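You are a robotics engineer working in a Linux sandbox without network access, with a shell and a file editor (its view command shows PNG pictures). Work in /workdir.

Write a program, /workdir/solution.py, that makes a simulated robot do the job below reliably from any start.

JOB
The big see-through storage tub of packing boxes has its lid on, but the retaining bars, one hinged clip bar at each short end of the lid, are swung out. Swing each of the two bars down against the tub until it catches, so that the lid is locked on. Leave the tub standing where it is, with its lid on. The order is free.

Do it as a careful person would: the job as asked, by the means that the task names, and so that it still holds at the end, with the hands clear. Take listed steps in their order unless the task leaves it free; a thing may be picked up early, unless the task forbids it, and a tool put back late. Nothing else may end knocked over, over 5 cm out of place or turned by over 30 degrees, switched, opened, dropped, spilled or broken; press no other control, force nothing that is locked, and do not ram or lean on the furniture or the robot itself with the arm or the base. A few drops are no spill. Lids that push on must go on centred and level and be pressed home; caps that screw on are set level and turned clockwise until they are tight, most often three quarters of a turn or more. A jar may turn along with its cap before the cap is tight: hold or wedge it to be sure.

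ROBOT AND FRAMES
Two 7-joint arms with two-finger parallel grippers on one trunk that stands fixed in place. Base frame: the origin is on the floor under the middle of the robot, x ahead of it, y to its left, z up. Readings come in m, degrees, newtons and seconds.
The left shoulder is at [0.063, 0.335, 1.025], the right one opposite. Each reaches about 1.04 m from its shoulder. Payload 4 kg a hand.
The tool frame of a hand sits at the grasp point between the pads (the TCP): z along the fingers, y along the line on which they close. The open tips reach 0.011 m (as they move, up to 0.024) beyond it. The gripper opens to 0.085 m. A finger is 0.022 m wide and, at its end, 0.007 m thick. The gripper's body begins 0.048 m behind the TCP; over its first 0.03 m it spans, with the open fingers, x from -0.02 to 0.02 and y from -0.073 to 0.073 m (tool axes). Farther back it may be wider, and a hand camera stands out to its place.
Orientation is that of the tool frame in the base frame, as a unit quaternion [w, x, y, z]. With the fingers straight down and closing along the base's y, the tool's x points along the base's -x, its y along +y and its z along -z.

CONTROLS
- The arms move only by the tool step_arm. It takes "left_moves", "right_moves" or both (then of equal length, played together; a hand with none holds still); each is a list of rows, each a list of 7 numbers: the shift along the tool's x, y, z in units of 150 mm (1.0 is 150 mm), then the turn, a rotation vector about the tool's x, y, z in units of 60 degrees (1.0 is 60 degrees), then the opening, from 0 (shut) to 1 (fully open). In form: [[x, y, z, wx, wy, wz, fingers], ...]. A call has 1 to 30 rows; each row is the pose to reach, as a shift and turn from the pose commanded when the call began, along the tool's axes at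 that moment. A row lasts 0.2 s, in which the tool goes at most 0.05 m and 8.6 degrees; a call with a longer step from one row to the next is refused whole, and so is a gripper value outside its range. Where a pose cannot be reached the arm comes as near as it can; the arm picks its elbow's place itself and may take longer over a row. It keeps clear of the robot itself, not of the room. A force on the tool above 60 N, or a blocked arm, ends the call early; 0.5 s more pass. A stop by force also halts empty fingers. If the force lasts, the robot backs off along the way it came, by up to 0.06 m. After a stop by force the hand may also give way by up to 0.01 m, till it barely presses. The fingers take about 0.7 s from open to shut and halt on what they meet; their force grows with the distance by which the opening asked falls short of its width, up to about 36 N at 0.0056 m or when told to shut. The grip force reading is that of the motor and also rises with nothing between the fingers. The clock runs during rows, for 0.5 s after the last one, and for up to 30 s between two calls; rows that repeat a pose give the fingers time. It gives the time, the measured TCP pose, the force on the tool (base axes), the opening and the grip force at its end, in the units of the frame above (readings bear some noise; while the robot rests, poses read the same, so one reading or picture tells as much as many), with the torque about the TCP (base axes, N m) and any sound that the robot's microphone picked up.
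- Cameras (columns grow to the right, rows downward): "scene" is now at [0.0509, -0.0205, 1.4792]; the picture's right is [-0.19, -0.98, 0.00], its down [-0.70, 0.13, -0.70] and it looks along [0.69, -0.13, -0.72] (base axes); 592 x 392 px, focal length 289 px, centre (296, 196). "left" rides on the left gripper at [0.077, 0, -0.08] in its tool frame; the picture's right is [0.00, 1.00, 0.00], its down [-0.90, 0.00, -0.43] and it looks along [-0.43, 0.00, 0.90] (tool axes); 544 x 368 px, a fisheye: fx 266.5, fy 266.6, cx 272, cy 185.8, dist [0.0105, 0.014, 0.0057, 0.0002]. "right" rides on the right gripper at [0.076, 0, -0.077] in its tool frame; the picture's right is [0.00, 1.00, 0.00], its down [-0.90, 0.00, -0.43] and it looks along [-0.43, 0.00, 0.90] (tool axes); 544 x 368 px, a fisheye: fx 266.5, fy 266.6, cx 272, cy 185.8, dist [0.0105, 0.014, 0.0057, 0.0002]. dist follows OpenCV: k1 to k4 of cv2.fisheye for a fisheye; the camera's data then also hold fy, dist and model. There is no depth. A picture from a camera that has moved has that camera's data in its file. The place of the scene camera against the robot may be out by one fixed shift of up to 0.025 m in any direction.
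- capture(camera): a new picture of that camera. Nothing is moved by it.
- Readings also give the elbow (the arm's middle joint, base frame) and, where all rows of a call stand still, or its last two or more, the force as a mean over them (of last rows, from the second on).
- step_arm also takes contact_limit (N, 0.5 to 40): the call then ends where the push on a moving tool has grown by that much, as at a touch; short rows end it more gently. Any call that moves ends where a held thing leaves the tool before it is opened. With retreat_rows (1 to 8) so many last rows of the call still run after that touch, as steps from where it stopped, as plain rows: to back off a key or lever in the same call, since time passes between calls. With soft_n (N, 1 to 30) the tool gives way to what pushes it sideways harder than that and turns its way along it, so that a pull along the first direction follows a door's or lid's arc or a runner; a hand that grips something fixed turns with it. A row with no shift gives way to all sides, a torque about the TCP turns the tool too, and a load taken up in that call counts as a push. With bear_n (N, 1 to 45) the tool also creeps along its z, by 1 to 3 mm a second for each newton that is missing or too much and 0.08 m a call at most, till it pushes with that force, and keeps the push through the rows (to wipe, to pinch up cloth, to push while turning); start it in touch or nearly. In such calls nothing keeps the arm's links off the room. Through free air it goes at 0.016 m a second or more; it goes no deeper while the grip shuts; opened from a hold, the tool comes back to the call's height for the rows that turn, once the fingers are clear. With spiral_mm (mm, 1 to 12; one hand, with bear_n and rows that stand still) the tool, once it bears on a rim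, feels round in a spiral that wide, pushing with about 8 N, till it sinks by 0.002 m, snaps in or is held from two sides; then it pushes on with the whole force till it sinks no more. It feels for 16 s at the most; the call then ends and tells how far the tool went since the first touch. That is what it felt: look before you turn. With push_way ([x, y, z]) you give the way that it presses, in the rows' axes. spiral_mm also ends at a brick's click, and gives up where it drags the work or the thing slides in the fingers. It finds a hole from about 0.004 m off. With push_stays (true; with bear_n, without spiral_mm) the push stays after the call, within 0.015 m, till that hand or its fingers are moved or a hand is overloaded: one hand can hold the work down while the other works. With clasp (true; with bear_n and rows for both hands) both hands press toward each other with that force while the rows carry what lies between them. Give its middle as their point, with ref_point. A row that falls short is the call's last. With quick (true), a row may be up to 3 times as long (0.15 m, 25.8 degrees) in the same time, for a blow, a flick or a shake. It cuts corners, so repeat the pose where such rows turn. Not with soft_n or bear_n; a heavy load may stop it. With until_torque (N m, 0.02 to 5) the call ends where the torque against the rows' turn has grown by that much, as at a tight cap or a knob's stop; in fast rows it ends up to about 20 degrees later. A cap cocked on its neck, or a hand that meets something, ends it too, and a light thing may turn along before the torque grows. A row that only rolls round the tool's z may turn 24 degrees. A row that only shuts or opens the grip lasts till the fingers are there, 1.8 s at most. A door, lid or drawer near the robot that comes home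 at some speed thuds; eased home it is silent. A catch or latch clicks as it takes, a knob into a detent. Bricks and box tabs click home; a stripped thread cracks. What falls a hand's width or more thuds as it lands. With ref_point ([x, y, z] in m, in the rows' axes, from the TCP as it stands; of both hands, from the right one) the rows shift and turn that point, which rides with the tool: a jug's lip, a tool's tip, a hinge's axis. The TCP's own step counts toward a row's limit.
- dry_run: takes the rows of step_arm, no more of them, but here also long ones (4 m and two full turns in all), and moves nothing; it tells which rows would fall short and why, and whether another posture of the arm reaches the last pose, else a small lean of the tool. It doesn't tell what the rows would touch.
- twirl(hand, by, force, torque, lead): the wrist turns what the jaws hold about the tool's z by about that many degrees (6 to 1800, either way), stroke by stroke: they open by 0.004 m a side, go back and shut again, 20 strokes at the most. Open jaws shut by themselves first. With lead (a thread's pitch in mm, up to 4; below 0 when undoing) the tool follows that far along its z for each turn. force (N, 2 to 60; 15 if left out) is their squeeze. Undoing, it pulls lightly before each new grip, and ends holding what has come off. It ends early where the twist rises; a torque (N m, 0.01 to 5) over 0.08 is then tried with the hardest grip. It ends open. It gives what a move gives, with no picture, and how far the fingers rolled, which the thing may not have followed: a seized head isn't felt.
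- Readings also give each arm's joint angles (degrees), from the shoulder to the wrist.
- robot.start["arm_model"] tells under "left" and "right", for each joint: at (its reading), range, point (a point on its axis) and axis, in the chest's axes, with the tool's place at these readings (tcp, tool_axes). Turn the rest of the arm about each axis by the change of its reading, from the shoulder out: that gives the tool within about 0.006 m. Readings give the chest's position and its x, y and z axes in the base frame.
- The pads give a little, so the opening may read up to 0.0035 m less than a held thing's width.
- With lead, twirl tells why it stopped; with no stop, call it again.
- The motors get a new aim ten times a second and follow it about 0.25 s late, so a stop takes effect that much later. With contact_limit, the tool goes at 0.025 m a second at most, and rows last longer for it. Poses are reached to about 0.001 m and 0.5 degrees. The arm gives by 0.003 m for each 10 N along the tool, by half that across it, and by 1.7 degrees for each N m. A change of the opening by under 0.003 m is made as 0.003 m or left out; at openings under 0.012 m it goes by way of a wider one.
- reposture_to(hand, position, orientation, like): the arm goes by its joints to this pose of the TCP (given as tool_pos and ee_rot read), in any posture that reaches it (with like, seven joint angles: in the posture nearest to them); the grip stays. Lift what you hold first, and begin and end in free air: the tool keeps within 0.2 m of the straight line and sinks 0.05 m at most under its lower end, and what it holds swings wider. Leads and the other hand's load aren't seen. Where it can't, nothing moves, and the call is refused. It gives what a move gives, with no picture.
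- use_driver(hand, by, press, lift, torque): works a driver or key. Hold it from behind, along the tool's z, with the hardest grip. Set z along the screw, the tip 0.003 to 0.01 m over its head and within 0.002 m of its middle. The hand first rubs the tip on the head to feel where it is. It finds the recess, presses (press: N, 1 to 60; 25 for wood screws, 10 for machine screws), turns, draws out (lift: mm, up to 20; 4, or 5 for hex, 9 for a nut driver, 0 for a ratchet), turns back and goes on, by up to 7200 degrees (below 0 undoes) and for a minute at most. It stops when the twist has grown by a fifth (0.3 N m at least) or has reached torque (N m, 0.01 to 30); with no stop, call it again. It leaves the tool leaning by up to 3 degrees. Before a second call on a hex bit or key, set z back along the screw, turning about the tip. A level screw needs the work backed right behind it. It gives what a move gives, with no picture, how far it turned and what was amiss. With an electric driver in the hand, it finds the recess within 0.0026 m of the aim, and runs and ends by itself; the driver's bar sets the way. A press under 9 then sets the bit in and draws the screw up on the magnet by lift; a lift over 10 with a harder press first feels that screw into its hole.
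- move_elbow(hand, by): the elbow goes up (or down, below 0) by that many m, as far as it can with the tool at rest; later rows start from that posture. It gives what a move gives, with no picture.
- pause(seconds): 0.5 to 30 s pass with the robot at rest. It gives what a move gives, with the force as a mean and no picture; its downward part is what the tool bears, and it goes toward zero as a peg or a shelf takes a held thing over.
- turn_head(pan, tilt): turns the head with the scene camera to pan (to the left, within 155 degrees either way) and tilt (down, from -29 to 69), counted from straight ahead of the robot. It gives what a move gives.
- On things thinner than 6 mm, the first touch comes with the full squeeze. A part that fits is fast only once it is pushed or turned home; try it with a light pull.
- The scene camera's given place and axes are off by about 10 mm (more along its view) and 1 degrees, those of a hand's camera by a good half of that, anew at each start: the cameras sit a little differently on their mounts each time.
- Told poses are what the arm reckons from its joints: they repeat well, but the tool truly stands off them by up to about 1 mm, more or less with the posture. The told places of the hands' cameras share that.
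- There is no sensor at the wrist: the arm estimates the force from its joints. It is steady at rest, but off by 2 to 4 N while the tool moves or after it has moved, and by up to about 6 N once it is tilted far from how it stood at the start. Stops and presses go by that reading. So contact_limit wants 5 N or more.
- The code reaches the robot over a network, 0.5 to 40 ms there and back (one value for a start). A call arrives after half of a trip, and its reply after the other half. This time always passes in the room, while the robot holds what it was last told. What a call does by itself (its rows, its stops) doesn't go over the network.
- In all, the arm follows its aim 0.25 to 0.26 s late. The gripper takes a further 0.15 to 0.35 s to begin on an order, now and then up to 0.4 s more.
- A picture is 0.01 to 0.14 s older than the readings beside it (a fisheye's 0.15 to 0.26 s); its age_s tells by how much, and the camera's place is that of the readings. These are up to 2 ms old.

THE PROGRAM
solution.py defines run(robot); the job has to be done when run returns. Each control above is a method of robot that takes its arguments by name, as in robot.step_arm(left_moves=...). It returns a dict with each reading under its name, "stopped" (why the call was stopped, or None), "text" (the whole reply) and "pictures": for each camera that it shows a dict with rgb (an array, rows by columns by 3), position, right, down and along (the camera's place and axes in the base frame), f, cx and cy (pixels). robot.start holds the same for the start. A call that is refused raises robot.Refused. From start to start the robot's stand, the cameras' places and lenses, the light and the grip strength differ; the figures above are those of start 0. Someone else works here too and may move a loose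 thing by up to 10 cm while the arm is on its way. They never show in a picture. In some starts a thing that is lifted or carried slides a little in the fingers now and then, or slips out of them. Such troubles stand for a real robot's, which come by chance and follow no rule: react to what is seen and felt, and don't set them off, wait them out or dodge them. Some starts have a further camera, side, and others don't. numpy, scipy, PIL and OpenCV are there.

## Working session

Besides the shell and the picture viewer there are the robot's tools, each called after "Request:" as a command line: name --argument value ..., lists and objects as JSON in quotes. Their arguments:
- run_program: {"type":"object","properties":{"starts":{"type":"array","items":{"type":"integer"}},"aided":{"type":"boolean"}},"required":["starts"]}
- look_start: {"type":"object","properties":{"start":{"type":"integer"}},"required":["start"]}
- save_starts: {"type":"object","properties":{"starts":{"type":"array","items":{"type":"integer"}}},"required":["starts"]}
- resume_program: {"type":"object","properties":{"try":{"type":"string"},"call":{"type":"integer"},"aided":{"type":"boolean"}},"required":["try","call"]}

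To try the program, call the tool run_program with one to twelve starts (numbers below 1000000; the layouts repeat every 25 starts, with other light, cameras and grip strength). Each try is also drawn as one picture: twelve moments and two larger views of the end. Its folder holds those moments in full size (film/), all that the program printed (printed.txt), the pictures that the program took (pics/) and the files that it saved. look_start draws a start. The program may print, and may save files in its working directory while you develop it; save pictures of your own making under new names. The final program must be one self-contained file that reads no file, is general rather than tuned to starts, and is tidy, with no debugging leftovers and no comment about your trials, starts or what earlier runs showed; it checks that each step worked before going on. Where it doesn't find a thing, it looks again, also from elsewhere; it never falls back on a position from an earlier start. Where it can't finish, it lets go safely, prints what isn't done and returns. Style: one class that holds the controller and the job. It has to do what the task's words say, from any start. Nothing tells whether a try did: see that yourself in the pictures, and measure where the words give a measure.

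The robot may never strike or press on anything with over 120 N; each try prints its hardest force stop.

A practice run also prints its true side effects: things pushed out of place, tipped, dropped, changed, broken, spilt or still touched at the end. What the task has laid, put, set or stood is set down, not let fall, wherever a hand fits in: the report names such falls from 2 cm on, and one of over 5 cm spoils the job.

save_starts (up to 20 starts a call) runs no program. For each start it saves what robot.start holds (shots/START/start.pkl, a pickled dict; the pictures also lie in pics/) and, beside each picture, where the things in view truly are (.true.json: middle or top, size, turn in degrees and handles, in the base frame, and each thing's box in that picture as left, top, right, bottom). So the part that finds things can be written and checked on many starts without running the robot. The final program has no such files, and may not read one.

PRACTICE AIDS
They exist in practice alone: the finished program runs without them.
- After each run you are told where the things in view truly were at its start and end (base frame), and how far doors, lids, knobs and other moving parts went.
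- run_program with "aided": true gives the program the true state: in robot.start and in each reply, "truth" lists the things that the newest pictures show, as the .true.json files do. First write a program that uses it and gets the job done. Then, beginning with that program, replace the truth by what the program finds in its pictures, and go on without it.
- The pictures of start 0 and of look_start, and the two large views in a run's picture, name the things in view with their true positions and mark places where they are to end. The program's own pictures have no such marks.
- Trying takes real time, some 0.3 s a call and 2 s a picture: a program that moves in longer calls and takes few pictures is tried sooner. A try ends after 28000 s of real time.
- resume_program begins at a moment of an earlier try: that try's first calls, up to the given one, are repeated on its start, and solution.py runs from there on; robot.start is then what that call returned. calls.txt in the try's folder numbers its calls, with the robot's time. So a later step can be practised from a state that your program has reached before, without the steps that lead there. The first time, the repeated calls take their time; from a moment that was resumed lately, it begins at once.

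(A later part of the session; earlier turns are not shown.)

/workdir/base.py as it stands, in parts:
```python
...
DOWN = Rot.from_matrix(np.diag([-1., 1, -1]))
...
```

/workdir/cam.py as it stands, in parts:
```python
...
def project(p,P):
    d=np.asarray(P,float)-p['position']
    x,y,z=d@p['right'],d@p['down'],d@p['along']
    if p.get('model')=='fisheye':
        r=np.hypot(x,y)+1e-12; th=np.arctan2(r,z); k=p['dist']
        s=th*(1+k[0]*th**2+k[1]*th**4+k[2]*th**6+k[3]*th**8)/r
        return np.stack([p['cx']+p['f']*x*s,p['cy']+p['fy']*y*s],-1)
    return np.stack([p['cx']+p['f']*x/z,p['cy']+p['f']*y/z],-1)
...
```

View /workdir/pics/z.png

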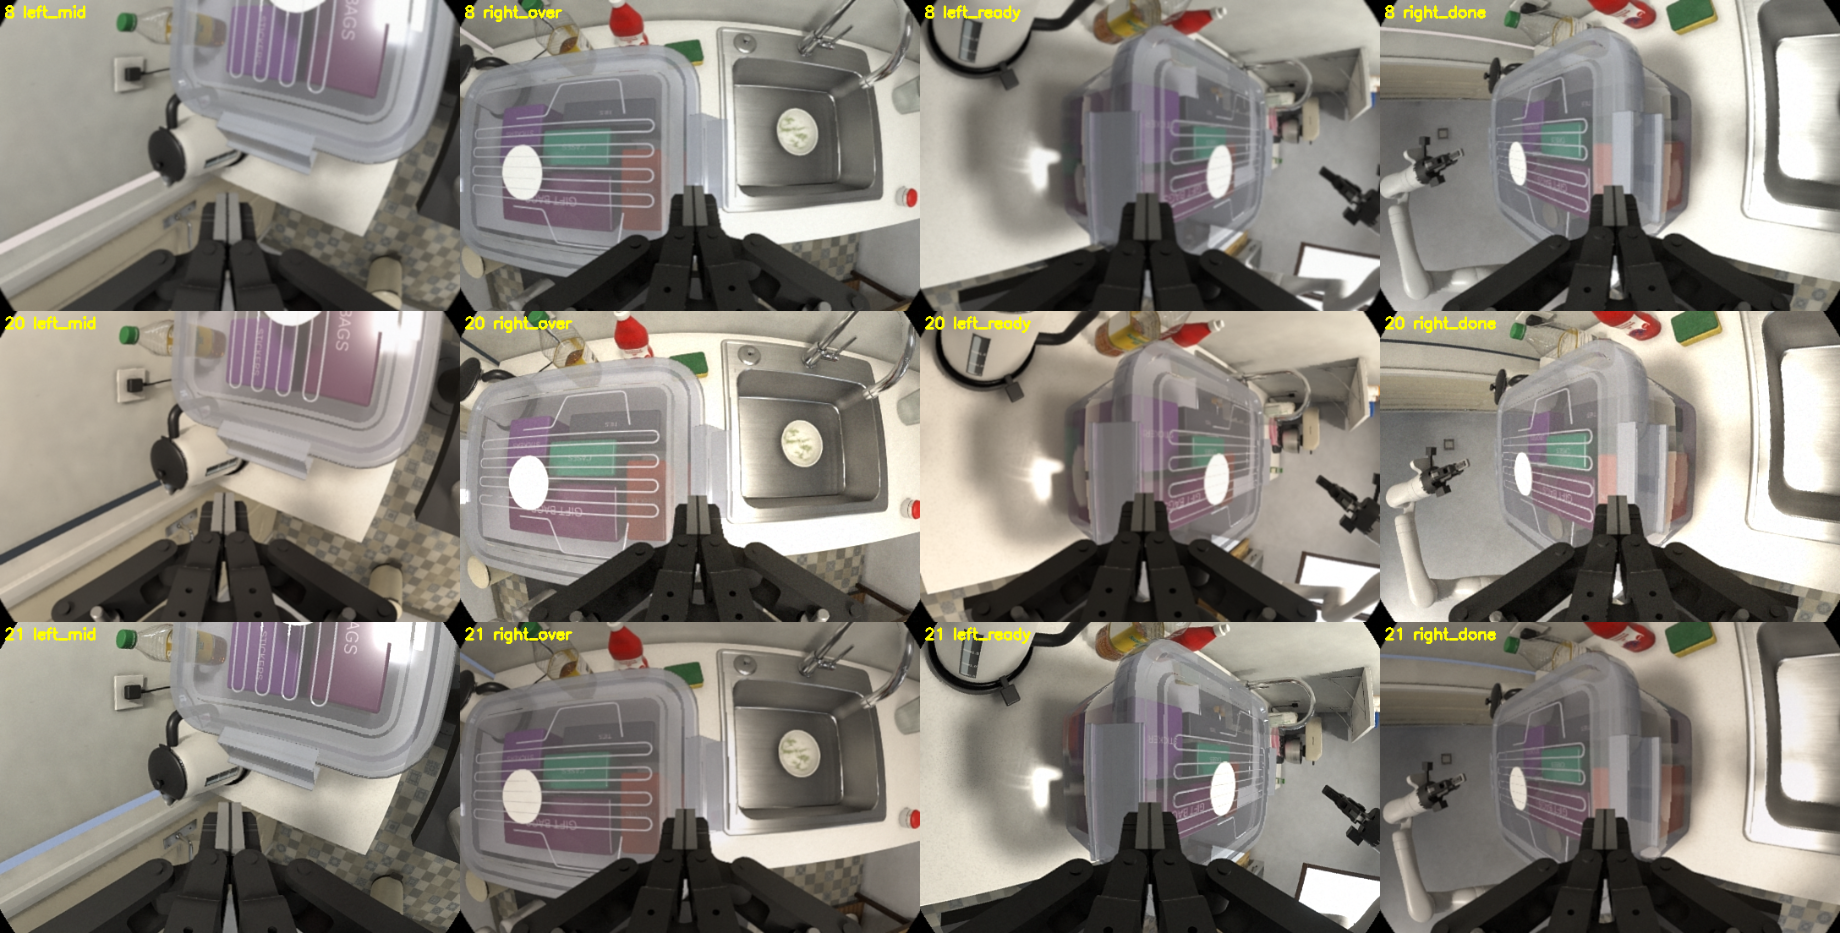

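```bash
cd /workdir
cat > per.py <<'E'
import numpy as np, cv2
from scipy import fft
from scipy.optimize import least_squares
from scipy.spatial.transform import Rotation as Rot

LID_HALF=(0.226,0.171); LID_CORNER=0.06
RIB=dict(end=0.160,r=0.008,v=(-0.048,-0.016,0.016,0.048),z=0.0)
BRACKET=[(0.062,0.066),(0.002,0.066),(-0.026,0.114),(-0.118,0.114),(-0.128,0.066)]
CELL=0.004; GRID=(256,384); ORIGIN=np.array([0.1,-0.766])
class P:
    def __init__(s):
        s.build()
    def build(s):
        loops=[s.rounded(RIB['end']+RIB['r'],RIB['r'],RIB['r'])+[0,v] for v in RIB['v']]
        s.ribs=s.trace(loops,RIB['z'])
        s.lines=s.trace(loops+[np.array(BRACKET)*[1,k] for k in (1,-1)],RIB['z'])
        s.rim=s.trace([s.rounded(0.224,0.168,LID_CORNER),s.rounded(0.178,0.120,0.02)],0)
    @staticmethod
    def rounded(a,b,r):
        t=np.radians(np.concatenate([np.linspace(k*90,k*90+90,4 if r<0.03 else 8) for k in range(4)]))
        q=np.repeat([[1,1],[-1,1],[-1,-1],[1,-1]],len(t)//4,0)
        p=q*[a-r,b-r]+r*np.c_[np.cos(t),np.sin(t)]
        return np.vstack([p,p[:1]])
    @staticmethod
    def trace(curves,z,step=0.004):
        P,N=[],[]
        for c in curves:
            for a,b in zip(c[:-1],c[1:]):
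                L=np.linalg.norm(b-a)
                if L<1e-6: continue
                n=max(1,round(L/step))
                for k in range(n):
                    P.append([*(a+(b-a)*(k+.5)/n),z]); N.append([(b-a)[1]/L,(a-b)[0]/L,0])
        return np.array(P),np.array(N)
    @staticmethod
    def place(pose,P):
        c,s=np.cos(pose[3]),np.sin(pose[3])
        return np.asarray(P)@np.array([[c,s,0],[-s,c,0],[0,0,1]])+pose[:3]
    @staticmethod
    def project(p,P,mount=None):
        d=(P-p['position'])@np.array([p['right'],p['down'],p['along']]).T
        if mount is not None:
            d=(d-mount[:3])@Rot.from_rotvec(mount[3:]).as_matrix()
        r=np.hypot(d[...,0],d[...,1])+1e-9
        th=np.arctan2(r,d[...,2])
        if p.get('model')=='fisheye':
            rad=th*np.polyval([*p['dist'][::-1],1],th**2)
        else: rad=np.tan(np.minimum(th,1.5))
        return d[...,:2]*(rad/r)[...,None]*[p['f'],p.get('fy',p['f'])]+[p['cx'],p['cy']]
    @staticmethod
    def sample(im,px):
        return cv2.remap(im,(px-OFF).astype(np.float32),None,cv2.INTER_LINEAR,borderMode=cv2.BORDER_REPLICATE)
    @staticmethod
    def inside(p,px):
        h,w=p['rgb'].shape[:2]
        return (px[...,0]>3)&(px[...,0]<w-3)&(px[...,1]>3)&(px[...,1]<h-3)
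    @staticmethod
    def pale(p):
        return np.log(cv2.GaussianBlur(p['rgb'].astype(np.float32),(0,0),0.6).min(2)+25)
    def features(s,p,im,z):
        g=np.indices((GRID[0]*2,GRID[1]*2),np.float32).transpose(1,2,0)*(CELL/2)+ORIGIN-CELL/4
        px=s.project(p,np.dstack([g,np.full(g.shape[:2],z)]))
        ok=s.inside(p,px)
        top=cv2.GaussianBlur(s.sample(im,px),(0,0),0.8)
        d=lambda i,j: cv2.Sobel(top,cv2.CV_32F,j,i,ksize=3)
        a,b,c=d(2,0)/4,d(0,2)/4,d(1,1)/4
        h=(b-a)-2j*c
        ridge=h/(abs(h)+1e-6)*np.clip(-(a+b),0,None)
        gr=(d(1,0)+1j*d(0,1))/8
        edge=gr*gr/(abs(gr)+1e-6)
        out=[]
        for f in (ridge,edge):
            f=f/(abs(f)+0.02)*ok
            f=f.reshape(GRID[0],2,GRID[1],2).mean((1,3))
            out.append(fft.fft2(f.astype(np.complex64)))
        return out
    def stencil(s,curve,yaw,blur):
        pose=np.array([0,0,0,yaw])
        P,N=s.place(pose,curve[0]),s.place(pose,curve[1])
        t=np.zeros(GRID,np.complex64)
        for di in(-.25,.25):
          for dj in(-.25,.25):
            ij=np.round(P[:,:2]/CELL+[di,dj]).astype(int)
            np.add.at(t,(ij[:,0],ij[:,1]),(N[:,0]+1j*N[:,1])**2/len(P)/4)
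        k2=fft.fftfreq(GRID[0])[:,None]**2+fft.fftfreq(GRID[1])**2
        return (np.conj(fft.fft2(t))*np.exp(-2*np.pi**2*blur**2*k2)).astype(np.complex64)
    def search(s,p,heights,yaws):
        im=s.pale(p); cz=p['position'][2]
        lo,hi=max(cz-heights[1],0.06),cz-heights[0]
        zs=cz-np.geomspace(lo,hi,int(np.log(hi/lo)/0.03)+2)
        F=[s.features(p,im,z) for z in zs]
        best=(-1,None)
        for yaw in yaws:
            a,b=s.stencil(s.ribs,yaw,0.3),s.stencil(s.rim,yaw,1.0)
            for z,(f,g) in zip(zs,F):
                sc=fft.ifft2(f*a+g*b*WE).real
                ij=np.unravel_index(sc.argmax(),GRID)
                if sc[ij]>best[0]: best=(sc[ij],np.array([*(ORIGIN+CELL*np.array(ij)),z,yaw]))
        return best
    def match(s,p,pose,mount,reach):
        im=s.pale(p); P,N=s.lines
        st=0.00025; side=12
        t=np.arange(-round(reach/st)-side,round(reach/st)+side+1)*st
        px=s.project(p,s.place(pose,P[:,None]+t[:,None]*N[:,None]),mount)
        prof=s.sample(im,px)
        mid=prof[:,side:-side]
        peak=mid-np.maximum(prof[:,:-2*side],prof[:,2*side:])
        sym=mid-(prof[:,:-2*side]+prof[:,2*side:])/2
        k=(peak+sym).argmax(1); i=np.arange(len(P))
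        good=(peak[i,k]>0.025)&(k>0)&(k<mid.shape[1]-1)&s.inside(p,px[i,k+side])
        T=np.cross(N,[0,0,1])
        tg=s.project(p,s.place(pose,P+0.001*T),mount)-s.project(p,s.place(pose,P),mount)
        n=tg[:,::-1]*[1,-1]/np.linalg.norm(tg,axis=1,keepdims=True)
        return dict(pic=p,points=P[good],pixels=px[i,k+side][good],normals=n[good],seen=s.inside(p,px[:,len(t)//2]).sum())
    def misfit(s,v,pose,mount):
        return ((s.project(v['pic'],s.place(pose,v['points']),mount)-v['pixels'])*v['normals']).sum(1)
    def adjust(s,views,pose):
        cams=sorted({v['pic']['name'] for v in views})
        sig=np.concatenate([np.r_[.005,.005,.007,.01,.01,.01]*(2.5 if c not in('left','right') else 1) for c in cams])
        def split(x): return x[:4],dict(zip(cams,(x[4:]*sig).reshape(-1,6)))
        def res(x):
            pose,m=split(x)
            r=np.concatenate([s.misfit(v,pose,m[v['pic']['name']]) for v in views])
            return np.r_[np.sign(r)*np.sqrt(np.log1p((r/0.7)**2))*0.35,x[4:]]
        x=least_squares(res,np.r_[pose,sig*0],x_scale=np.r_[.005,.005,.005,.01,sig*0+1],method='lm').x
        return split(x)
    def fit(s,p,pose):
        best=None
        for flip in (0,np.pi):
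            q,m=pose+[0,0,0,flip],np.zeros(6)
            for reach in (0.007,0.005,0.003):
                v=s.match(p,q,m,reach)
                if len(v['points'])<40: break
                q,m=s.adjust([v],q); m=m[p['name']]
            else:
                v['pose'],v['mount']=q,m
                r=s.misfit(v,q,m)
                v['hits']=int((abs(r)<0.8).sum()); v['rms']=np.median(abs(r))
                if best is None or v['hits']>best['hits']: best=v
        return best
OFF=0.5; WE=1.0
E
cat > t1.py <<'E'
import pickle,json,time,sys,numpy as np,per
np.set_printoptions(precision=1,suppress=True,linewidth=170)
s=per.P()
def truth(i):
    return [t for t in json.load(open(f'shots/{i}/pics/000_scene.true.json'))['things'] if t['name']=='storage tub lid'][0]['centre'][:2]+[1.167,np.pi/2]
if __name__=='__main__':
  for i in map(int,sys.argv[1:]):
    p=pickle.load(open(f'shots/{i}/start.pkl','rb'))['pictures']['scene']; p['name']='scene'
    t=time.time()
    sc,q=s.search(p,(0.9,1.28),np.radians(np.arange(0.7,180,3)))
    t1=time.time()-t
    v=s.fit(p,q); e=lambda q:(q-truth(i))*[1000,1000,1000,57.3]
    print(i,'head' if p['position'][2]<1.8 else 'top ','%.2f %.1fs %.1fs'%(sc,t1,time.time()-t-t1),e(q),*( (e(v['pose']),v['hits'],v['seen'],'%.2f'%v['rms']) if v else ()),flush=True)
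E
python3 t1.py $(seq 0 12) > a.txt & python3 t1.py $(seq 13 24) > b.txt; wait; cat a.txt b.txt
```

```text
0 head 0.61 16.0s 1.0s [-18.  -12.   36.2   0.7] [-12.2  -7.9  37.8   0.4] 602 816 0.17
1 top  0.79 6.2s 0.7s [24.  26.  11.2  0.7] [14.  48.8 30.4 -0.4] 673 816 0.14
2 top  0.72 6.0s 0.8s [ -6.   18.  -16.2  -2.3] [ 5.1 42.  22.5 -0.9] 670 816 0.14
3 head 0.45 12.8s 0.5s [14.  -4.  10.6  0.7] [ 6.9 -3.7  4.8 -0.1] 607 816 0.20
4 top  0.80 5.7s 1.0s [  8.  -14.  -16.4   0.7] [10.6 22.7 14.6 -0.4] 663 816 0.14
5 head 0.62 12.7s 0.7s [22.   2.   5.7 -2.3] [14.3 -0.6  7.2 -0.9] 649 816 0.22
6 head 0.60 12.4s 0.8s [-14.    4.   10.3  -2.3] [-10.3  -2.6  -2.6  -0.5] 684 816 0.11
7 top  0.74 5.1s 0.7s [  8.  -10.   11.2   0.7] [  2.6 -18.5  -1.4   0.3] 610 816 0.13
8 head 0.46 11.3s 0.4s [22.  10.  -0.6  0.7] [15.2  4.4 -5.3  0.2] 514 816 0.21
9 top  0.71 5.3s 0.5s [ 2.   8.  37.8  0.7] [-1.1 33.4 32.1 -0.7] 676 816 0.14
10 top  0.75 4.8s 0.8s [-8.  -6.  10.9  0.7] [-15.7  30.9  32.3   0.7] 666 816 0.13
11 top  0.78 4.5s 0.7s [-14.  -10.   11.    0.7] [-13.2  26.9  27.4  -0.3] 659 816 0.13
12 head 0.62 13.9s 0.9s [ 14.  -12.   19.2   0.7] [ 7.2 -7.  16.1  1.6] 568 816 0.20
13 top  0.81 6.4s 0.8s [20.  10.  37.4  0.7] [ 0.6 36.  38.3 -0.1] 673 816 0.14
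14 head 0.57 15.3s 0.5s [10.  -6.  14.5  0.7] [ 9.5 -7.5  3.5  0.1] 589 816 0.22
15 top  0.79 5.9s 0.6s [-2.  -0.  11.3  0.7] [-3.8 35.1 32.8  0.8] 670 816 0.14
16 top  0.77 6.3s 0.8s [ 4.  -6.  10.9  0.7] [-6.9 26.8 31.1 -1. ] 667 816 0.12
17 top  0.75 5.5s 0.8s [-10.   -2.  -16.1   0.7] [-1.7 41.   2.1  0.3] 670 816 0.14
18 top  0.77 6.0s 0.7s [-10.   -4.   19.2   0.7] [-1.5 32.9 22.6 -0.4] 676 816 0.14
19 top  0.78 5.8s 0.8s [-16.  -18.   10.8   0.7] [-12.7 -11.5  -1.2   0.9] 609 816 0.14
20 head 0.59 13.2s 0.5s [-14.  -30.   28.8   0.7] [ -8.  -25.4  23.   -0.1] 495 816 0.18
21 top  0.75 5.9s 1.0s [10.  -0.  11.4 -2.3] [11.4 36.5 28.8 -1. ] 669 816 0.14
22 head 0.43 14.0s 0.5s [ 12.  -18.   10.7   0.7] [ -1.3 -23.2  19.2   0.9] 366 816 0.20
23 top  0.74 4.8s 0.5s [18.   2.  10.9  0.7] [ 1.6 27.7 31.3 -1.2] 669 816 0.11
24 head 0.42 12.8s 1.1s [-154.     6.    10.6    0.7] [-147.3   -0.1    2.2    1.4] 86 816 0.22
```

```bash
cd /workdir; cat > data.py <<'E'
import pickle,glob,json,numpy as np
def truth(i):
    return np.array([t for t in json.load(open(f'shots/{i}/pics/000_scene.true.json'))['things'] if t['name']=='storage tub lid'][0]['centre'][:2]+[1.167,np.pi/2])
def views(i):
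    out={}
    for f in sorted(glob.glob(f'runs/006_start{i}/v*.pkl')):
        _,cam,tag=f.split('/')[-1][:-4].split('_')
        p=pickle.load(open(f,'rb'))['p']; p['name']=cam; out[cam,tag]=p
    for cam,p in pickle.load(open(f'shots/{i}/start.pkl','rb'))['pictures'].items():
        p['name']=cam; out[cam,'start']=p
    return out
E
cat > t2.py <<'E'
import sys,time,per,pickle
from data import *
np.set_printoptions(precision=1,suppress=True,linewidth=170)
s=per.P(); out={}
for i in map(int,sys.argv[2:]):
    T=truth(i); line=[]
    for (cam,tag),p in views(i).items():
        if tag in('end',) or (cam,tag)==('right','start'): continue
        sc,q=s.search(p,(1.14,1.19),np.radians(np.arange(87.7,94,3)))
        v=s.fit(p,q)
        ok=v is not None and np.linalg.norm((q-T)[:2])<0.04
        line.append('%s.%s %.2f %s'%(cam[0],tag,sc,'%d/%d'%(v['hits'],v['seen']) if v else None)+('' if ok else ' BAD'))
        if ok: out[i,cam,tag]=v
    print(i,' | '.join(line),flush=True)
pickle.dump(out,open(sys.argv[1],'wb'))
E
python3 t2.py a.pkl 0 2 4 8 > a.txt & python3 t2.py b.pkl 9 16 20 21 > b.txt; wait; cat a.txt b.txt
```

```text
0 l.mid 0.27 187/193 | r.mid 0.39 252/807 | l.over 0.70 558/816 | r.over 0.60 620/816 | s.over 0.56 680/816 | l.ready 0.62 478/816 | l.done 0.63 471/816 | r.ready 0.59 620/816 | r.done 0.59 619/816 | s.start 0.55 685/816 | l.start 0.37 233/812 BAD
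2 l.mid 0.26 44/799 BAD | r.mid 0.38 155/788 | l.over 0.64 548/816 | r.over 0.66 633/816 | s.over 0.72 630/816 | l.ready 0.57 490/816 | l.done 0.57 494/816 | r.ready 0.56 620/816 | r.done 0.55 627/816 | s.start 0.75 669/816 | l.start 0.38 378/816
4 l.mid 0.27 191/243 | r.mid 0.41 280/799 | l.over 0.72 570/816 | r.over 0.71 641/816 | s.over 0.75 639/816 | l.ready 0.61 496/816 | l.done 0.60 496/816 | r.ready 0.63 638/816 | r.done 0.65 635/816 | s.start 0.81 660/816 | l.start 0.32 117/743 BAD
8 l.mid 0.27 183/192 | r.mid 0.37 149/808 | l.over 0.64 541/816 | r.over 0.72 652/816 | s.over 0.58 610/816 | l.ready 0.51 434/816 | l.done 0.51 418/816 | r.ready 0.61 614/816 | r.done 0.60 619/816 | s.start 0.46 514/816 | l.start 0.40 407/816
9 l.mid 0.26 85/754 BAD | r.mid 0.34 274/803 | l.over 0.59 561/816 | r.over 0.69 625/816 | s.over 0.70 578/816 | l.ready 0.58 492/816 | l.done 0.58 478/816 | r.ready 0.57 628/816 | r.done 0.59 623/816 | s.start 0.78 676/816 | l.start 0.42 504/816
16 l.mid 0.23 184/193 | r.mid 0.37 330/806 | l.over 0.68 563/816 | r.over 0.66 630/816 | s.over 0.63 501/816 | l.ready 0.59 492/816 | l.done 0.59 498/816 | r.ready 0.63 624/816 | r.done 0.64 624/816 | s.start 0.70 668/816 | l.start 0.32 120/796 BAD
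20 l.mid 0.25 192/251 | r.mid 0.35 172/809 | l.over 0.73 535/816 | r.over 0.65 625/816 | s.over 0.64 630/816 | l.ready 0.61 466/816 | l.done 0.60 477/816 | r.ready 0.56 616/816 | r.done 0.54 555/816 | s.start 0.61 506/816 | l.start 0.35 172/816 BAD
21 l.mid 0.29 41/738 BAD | r.mid 0.40 251/802 | l.over 0.70 571/816 | r.over 0.75 633/816 | s.over 0.67 632/816 | l.ready 0.63 510/816 | l.done 0.62 513/816 | r.ready 0.60 614/816 | r.done 0.60 613/816 | s.start 0.72 668/816 | l.start 0.45 437/816
```

```bash
cd /workdir; cat > t3.py <<'E'
import pickle,per,cv2
from data import *
s=per.P(); V={**pickle.load(open('a.pkl','rb')),**pickle.load(open('b.pkl','rb'))}
# mean rectified picture from the per-view fits
st=0.0003; U,W=np.meshgrid(np.arange(-900,900)*st,np.arange(-620,620)*st)
acc=0;n=0
for (i,cam,tag),v in V.items():
    if tag!='over' or cam=='scene': continue
    px=s.project(v['pic'],s.place(v['pose'],np.dstack([U,W,U*0])),v['mount'])
    im=s.sample(v['pic']['rgb'].astype(np.float32),px)
    w=(s.inside(v['pic'],px)&(im.max(2)>60))[...,None]*(1/(1+np.exp((1 if cam=='right' else -1)*U/0.03)))[...,None]
    acc=acc+im*w; n=n+w
im=cv2.convertScaleAbs((acc/(n+1e-6))[:,:,::-1],alpha=2,beta=-120)
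for P in (s.lines[0],s.rim[0]):
    for p in P: cv2.circle(im,(int(p[0]/st+900),int(p[1]/st+620)),1,(0,0,255),-1)
cv2.imwrite('pics/z.png',im)
E
python3 t3.py
```

```text
(no output)
```

View /workdir/pics/z.png

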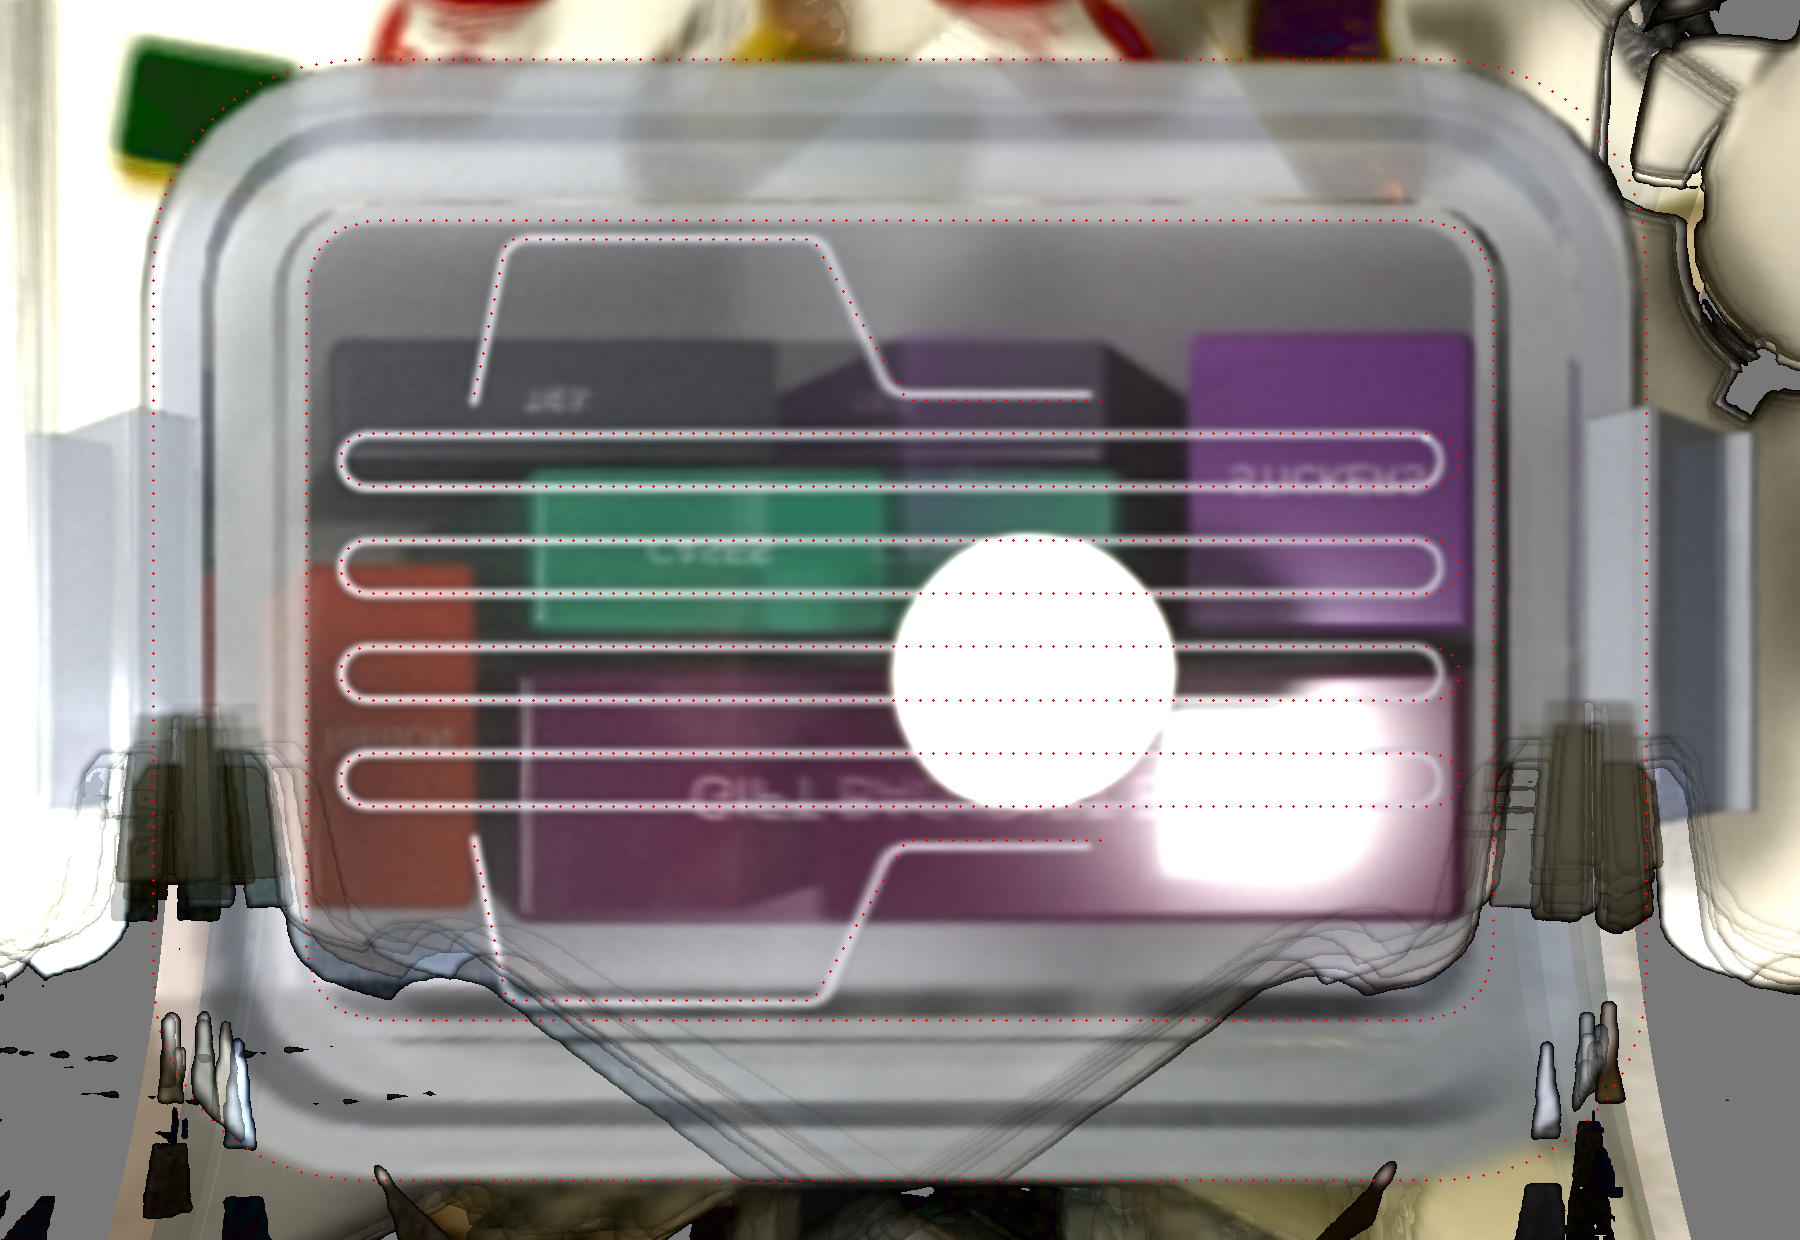

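```bash
cd /workdir; cat > t4.py <<'E'
import pickle,per
from data import *
from scipy.optimize import least_squares
from scipy.sparse import lil_matrix
np.set_printoptions(precision=4,suppress=True,linewidth=170)
s=per.P(); V={**pickle.load(open('a.pkl','rb')),**pickle.load(open('b.pkl','rb'))}
V={k:v for k,v in V.items() if k[2] in('over','ready','done') and k[1]!='scene' or (k[1]=='scene' and k[2]=='start')}
def curves(g):
    end,r,sp,z,dv=g[:5]
    br=np.array([(g[5],g[6]),(g[7],g[6]),(g[8],g[9]),(g[10],g[9]),(g[11],g[6])])
    return [s.rounded(end,r,r)+[0,v*sp] for v in(-1.5,-.5,.5,1.5)]+[br*[1,k] for k in(1,-1)],z
g0=np.array([0.165,0.008,0.032,0,0, 0.062,0.0675,0.002,-0.025,0.115,-0.115,-0.126])
C0,_=curves(g0)
idx=[]
for ci,c in enumerate(C0):
    for j in range(len(c)-1):
        L=np.linalg.norm(c[j+1]-c[j])
        if L<1e-6: continue
        n=max(1,round(L/0.004))
        idx+=[(sum(len(x) for x in C0[:ci])+j,(k+.5)/n) for k in range(n)]
J=np.array([a for a,b in idx]); F=np.array([b for a,b in idx])[:,None]
def pts(g):
    C,z=curves(g); A=np.vstack(C); d=A[J+1]-A[J]; d/=np.linalg.norm(d,axis=1,keepdims=True)
    return np.c_[A[J]*(1-F)+A[J+1]*F,np.full(len(J),z)],np.c_[d[:,1],-d[:,0],0*J]
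g=g0.copy()
keys=sorted({k[:2] for k in V}); M={k:np.zeros(6) for k in keys}
for it in range(2):
    s.lines=pts(g)
    for k,v in V.items():
        if it==0: v=s.fit(v['pic'],v['pose']+[0,0.002*np.sign(v['pose'][3]-3)*0,0,0])
        else: v=s.match(v['pic'],truth(k[0]),M[k[:2]],0.003)
        v['i']=np.array([np.abs(s.lines[0]-p).sum(1).argmin() for p in v['points']]); V[k]=v
    if it==0: print({round(float(v['pose'][3]),1) for v in V.values()})
    TR={k[0]:truth(k[0]) for k in V}
    sig=np.r_[.005,.005,.007,.01,.01,.01]
    def res(x):
        P=pts(x[:12]/1000)[0]; out=[]
        for k,v in V.items():
            j=keys.index(k[:2]); v['points']=P[v['i']]
            r=s.misfit(v,TR[k[0]],x[12+6*j:18+6*j]*sig*(2.5 if k[1]=='scene' else 1))
            out.append(np.sign(r)*np.sqrt(np.log1p((r/0.7)**2))*0.35)
        return np.concatenate(out+[x[12:],(x[:12]-g0*1000)*0.05])
    x0=np.r_[g*1000,np.concatenate([M[k]/sig/(2.5 if k[1]=='scene' else 1) for k in keys])]
    R=least_squares(res,x0,method='trf',max_nfev=15)
    g=R.x[:12]/1000; M={k:R.x[12+6*j:18+6*j]*sig*(2.5 if k[1]=='scene' else 1) for j,k in enumerate(keys)}
    print(g*1000,R.cost)
for c in('left','right','scene'):
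    A=np.array([m for k,m in M.items() if k[1]==c])*[1000,1000,1000,57.3,57.3,57.3]
    print(c,A.mean(0).round(1),A.std(0).round(1))
res(R.x)
print([ (k[1][0]+k[2],round(float(np.median(abs(s.misfit(v,TR[k[0]],M[k[:2]])))),2)) for k,v in V.items() if k[0] in(0,21)])
E
time python3 t4.py
```

```text
{1.6, 4.7}
[ 165.0306    7.9687   31.9606   -0.6798    0.       58.1285   68.011     0.8183  -21.6748  114.891  -114.6676 -124.4054] 441.4544488091541
[ 165.0781    7.9713   31.9743   -0.6816    0.       62.8108   68.0605    0.4894  -20.9375  114.9171 -114.678  -124.4557] 261.34392182667887
left [ 0.2  0.5 -2.  -0.   0.1 -0.1] [2.7 2.9 5.8 0.4 0.2 0.3]
right [ 1.  -0.1 -6.7  0.   0.2  0.1] [4.3 1.9 7.2 0.4 0.4 0.3]
scene [-0.9  2.6  6.7 -0.8 -0.3 -0.5] [ 5.8  4.8 11.5  0.7  0.8  0.4]
[('lover', 0.18), ('rover', 0.19), ('lready', 0.15), ('ldone', 0.16), ('rready', 0.16), ('rdone', 0.19), ('sstart', 0.17), ('lover', 0.19), ('rover', 0.21), ('lready', 0.18), ('ldone', 0.17), ('rready', 0.18), ('rdone', 0.17), ('sstart', 0.13)]
real	3m9.963s
user	3m28.591s
sys	0m8.340s
```

```bash
cd /workdir; sed -i 's/^RIB=.*/RIB=dict(end=0.157,r=0.008,v=(-0.048,-0.016,0.016,0.048),z=-0.0007)/; s/^BRACKET=.*/BRACKET=[(0.060,0.068),(0.0005,0.068),(-0.021,0.115),(-0.1147,0.115),(-0.1245,0.068)]/' per.py
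cat > t5.py <<'E'
import pickle,per,sys
from data import *
np.set_printoptions(precision=1,suppress=True,linewidth=170)
s=per.P(); V={**pickle.load(open('a.pkl','rb')),**pickle.load(open('b.pkl','rb'))}
out={}
for i in (0,2,4,8,9,16,20,21):
    T=truth(i); e=lambda q:(q-T)*[1000,1000,1000,57.3]; line=''
    pics=views(i)
    for h in('left','right'):
        vs={t:s.fit(pics[h,t],V[i,h,'over' if t=='end' else t]['pose']) for t in('over','ready','done','end')}
        q,m=s.adjust([vs['over'],vs['ready']],vs['ready']['pose'])
        line+=f" | {h} over {e(vs['over']['pose'])} ready {e(vs['ready']['pose'])} joint {e(q)}"
        for t,v in vs.items(): out[i,h,t]=v
    print(i,line)
pickle.dump(out,open('c.pkl','wb'))
E
python3 t5.py
cat > t6.py <<'E'
import pickle,per,cv2
from data import *
s=per.P(); V=pickle.load(open('c.pkl','rb'))
prof=np.array([(0,0),(0.0205,0.001),(0.0205,-0.040),(0.027,-0.040),(0.027,-0.043)])
ims=[]
for i,h,t,ang in((21,'left','ready',40),(21,'left','done',0),(20,'right','ready',40),(20,'right','done',0)):
    v=V[i,h,t]; sg=1 if h=='left' else -1; a=np.radians(ang); k=5
    q=prof@np.array([[np.cos(a),np.sin(a)],[-np.sin(a),np.cos(a)]])+[0.212,0.002]
    im=cv2.resize(cv2.convertScaleAbs(v['pic']['rgb'][:,:,::-1],alpha=1.6,beta=-50),None,fx=k,fy=k,interpolation=cv2.INTER_CUBIC)
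    for vv in(-0.06,-0.02,0.02,0.06):
        px=s.project(v['pic'],s.place(v['pose'],np.c_[sg*q[:,0],q[:,0]*0+vv,q[:,1]]),v['mount'])*k
        for p in px: cv2.circle(im,tuple(p.astype(int)),3,(0,0,255),-1)
    x0=185 if h=='left' else 265
    ims.append(im[105*k:275*k,x0*k:(x0+95)*k])
cv2.imwrite('pics/z.png',np.hstack(ims))
E
python3 t6.py
```

```text
0  | left over [ 3.4 -1.4 -4.3 -0.1] ready [ 2.7 -4.7 -2.6 -0.1] joint [ 3.6 -0.9 -0.5  0. ] | right over [  1.1   2.3 -17.2  -0.1] ready [ -3.   12.9 -10.9   0.2] joint [-0.4 -1.4 -0.5  0.2]
2  | left over [ 1.8  3.2 -4.3 -0.3] ready [-0.1 -0.2 -5.2 -0.3] joint [ 0.4  1.1 -0.9 -0.2] | right over [-0.2 -3.2  4.5 -0.3] ready [ 1.5 -5.2  0.5 -0.3] joint [-0.5 -0.4  0.  -0.2]
4  | left over [-2.5  0.7  2.9 -0.2] ready [-3.2  2.6  1.1 -0.4] joint [-1.5  0.1 -0.5  0. ] | right over [ 0.8 -0.9  3.2  0.2] ready [-0.2 -3.2  1.   0.4] joint [-0.8 -0.1  0.1  0.5]
8  | left over [-2.5  0.7  0.8 -0. ] ready [-2.9  1.4 -0.8 -0.2] joint [-4.   0.7 -0.  -0.3] | right over [ 0.4 -3.4 -9.5  0. ] ready [ 0.7  4.2 -9.  -0.3] joint [ 1.3 -1.5 -1.  -0.6]
9  | left over [-4.3  0.6 -4.3 -0.8] ready [-3.5 -1.7 -4.  -0.3] joint [-4.5  1.1 -2.  -0.3] | right over [ 2.   6.6 -1.6 -0.1] ready [ 1.4  6.7  2.3 -0. ] joint [2.  1.9 1.1 0.1]
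16  | left over [ 1.4 -5.6 -3.1  0.4] ready [ 3.8 -6.3  2.3  0.8] joint [ 1.5  0.3 -0.1  0.4] | right over [ -3.8   8.7 -10.    0.4] ready [-4.7 12.2 -0.4  0.1] joint [-2.5 -0.8 -0.9  0.1]
20  | left over [  3.1   1.9 -12.5   0.1] ready [  0.6  -8.5 -12.4  -0. ] joint [-1.6 -2.1  0.1 -0.6] | right over [  2.5  -3.7 -14.1  -0.1] ready [  1.1   6.5 -12.8  -0.3] joint [ 0.7 -1.4 -1.9 -0.2]
21  | left over [5.2 1.9 7.7 0.1] ready [7.3 5.1 4.2 0.2] joint [ 3.7 -1.6  1.5 -0.1] | right over [-1.7  3.2 -9.1  0.7] ready [-4.9  8.8 -4.4  0.6] joint [-2.6  0.7  0.9  0.7]
```

View /workdir/pics/z.png

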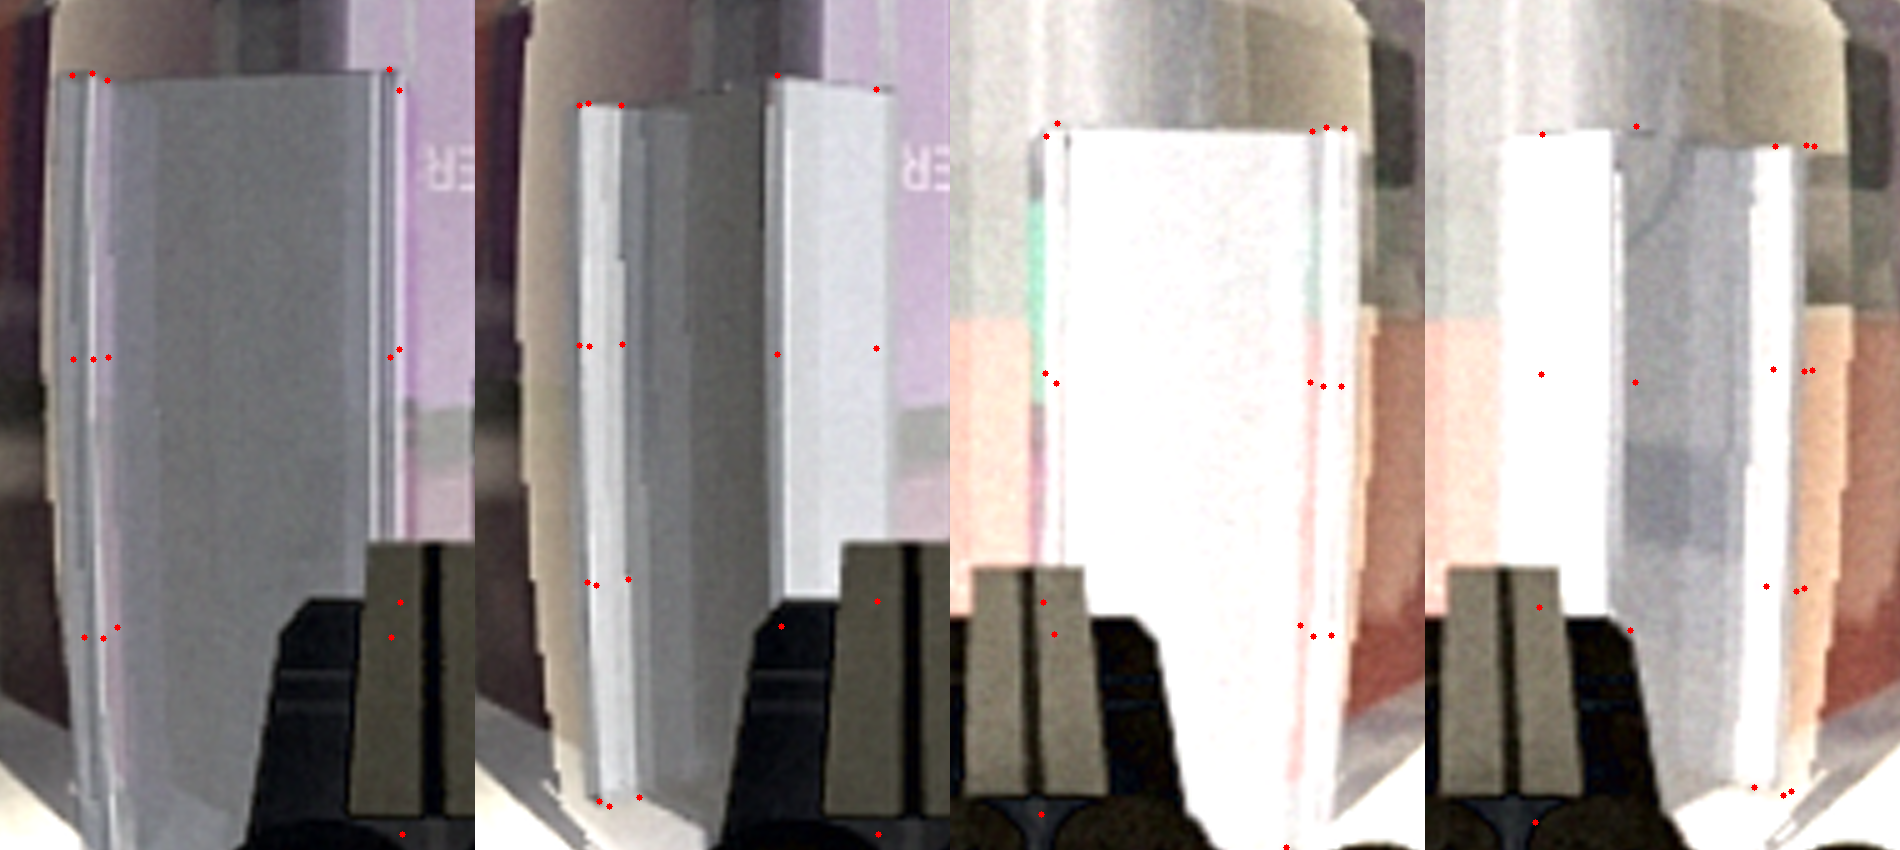

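```bash
cd /workdir; cat > t7.py <<'E'
import pickle,per,cv2
from data import *
s=per.P(); V=pickle.load(open('c.pkl','rb'))
st=0.0007; U,W=np.meshgrid(np.arange(0.19,0.30,st),np.arange(-0.09,0.09,st))
rows=[]
for t in('over','end'):
    ims=[]
    for h,sg,I in(('left',1,(0,8,20,21)),('right',-1,(0,2,4,8,9,16,20,21))):
      for i in I:
        v=V[i,h,t]; q=v['pose'].copy(); q[3]=np.pi/2+(q[3]%np.pi-np.pi/2)
        im=s.sample(v['pic']['rgb'],s.project(v['pic'],s.place(q,np.dstack([sg*U,W,U*0-0.013])),v['mount']))[:,:,::-1].copy()
        for u in(0.238,0.263): cv2.line(im,(int((u-.19)/st),0),(int((u-.19)/st),10),(0,0,255),1)
        ims.append(im)
    rows.append(np.hstack(ims))
cv2.imwrite('pics/z.png',np.vstack(rows))
E
python3 t7.py
```

```text
(no output)
```

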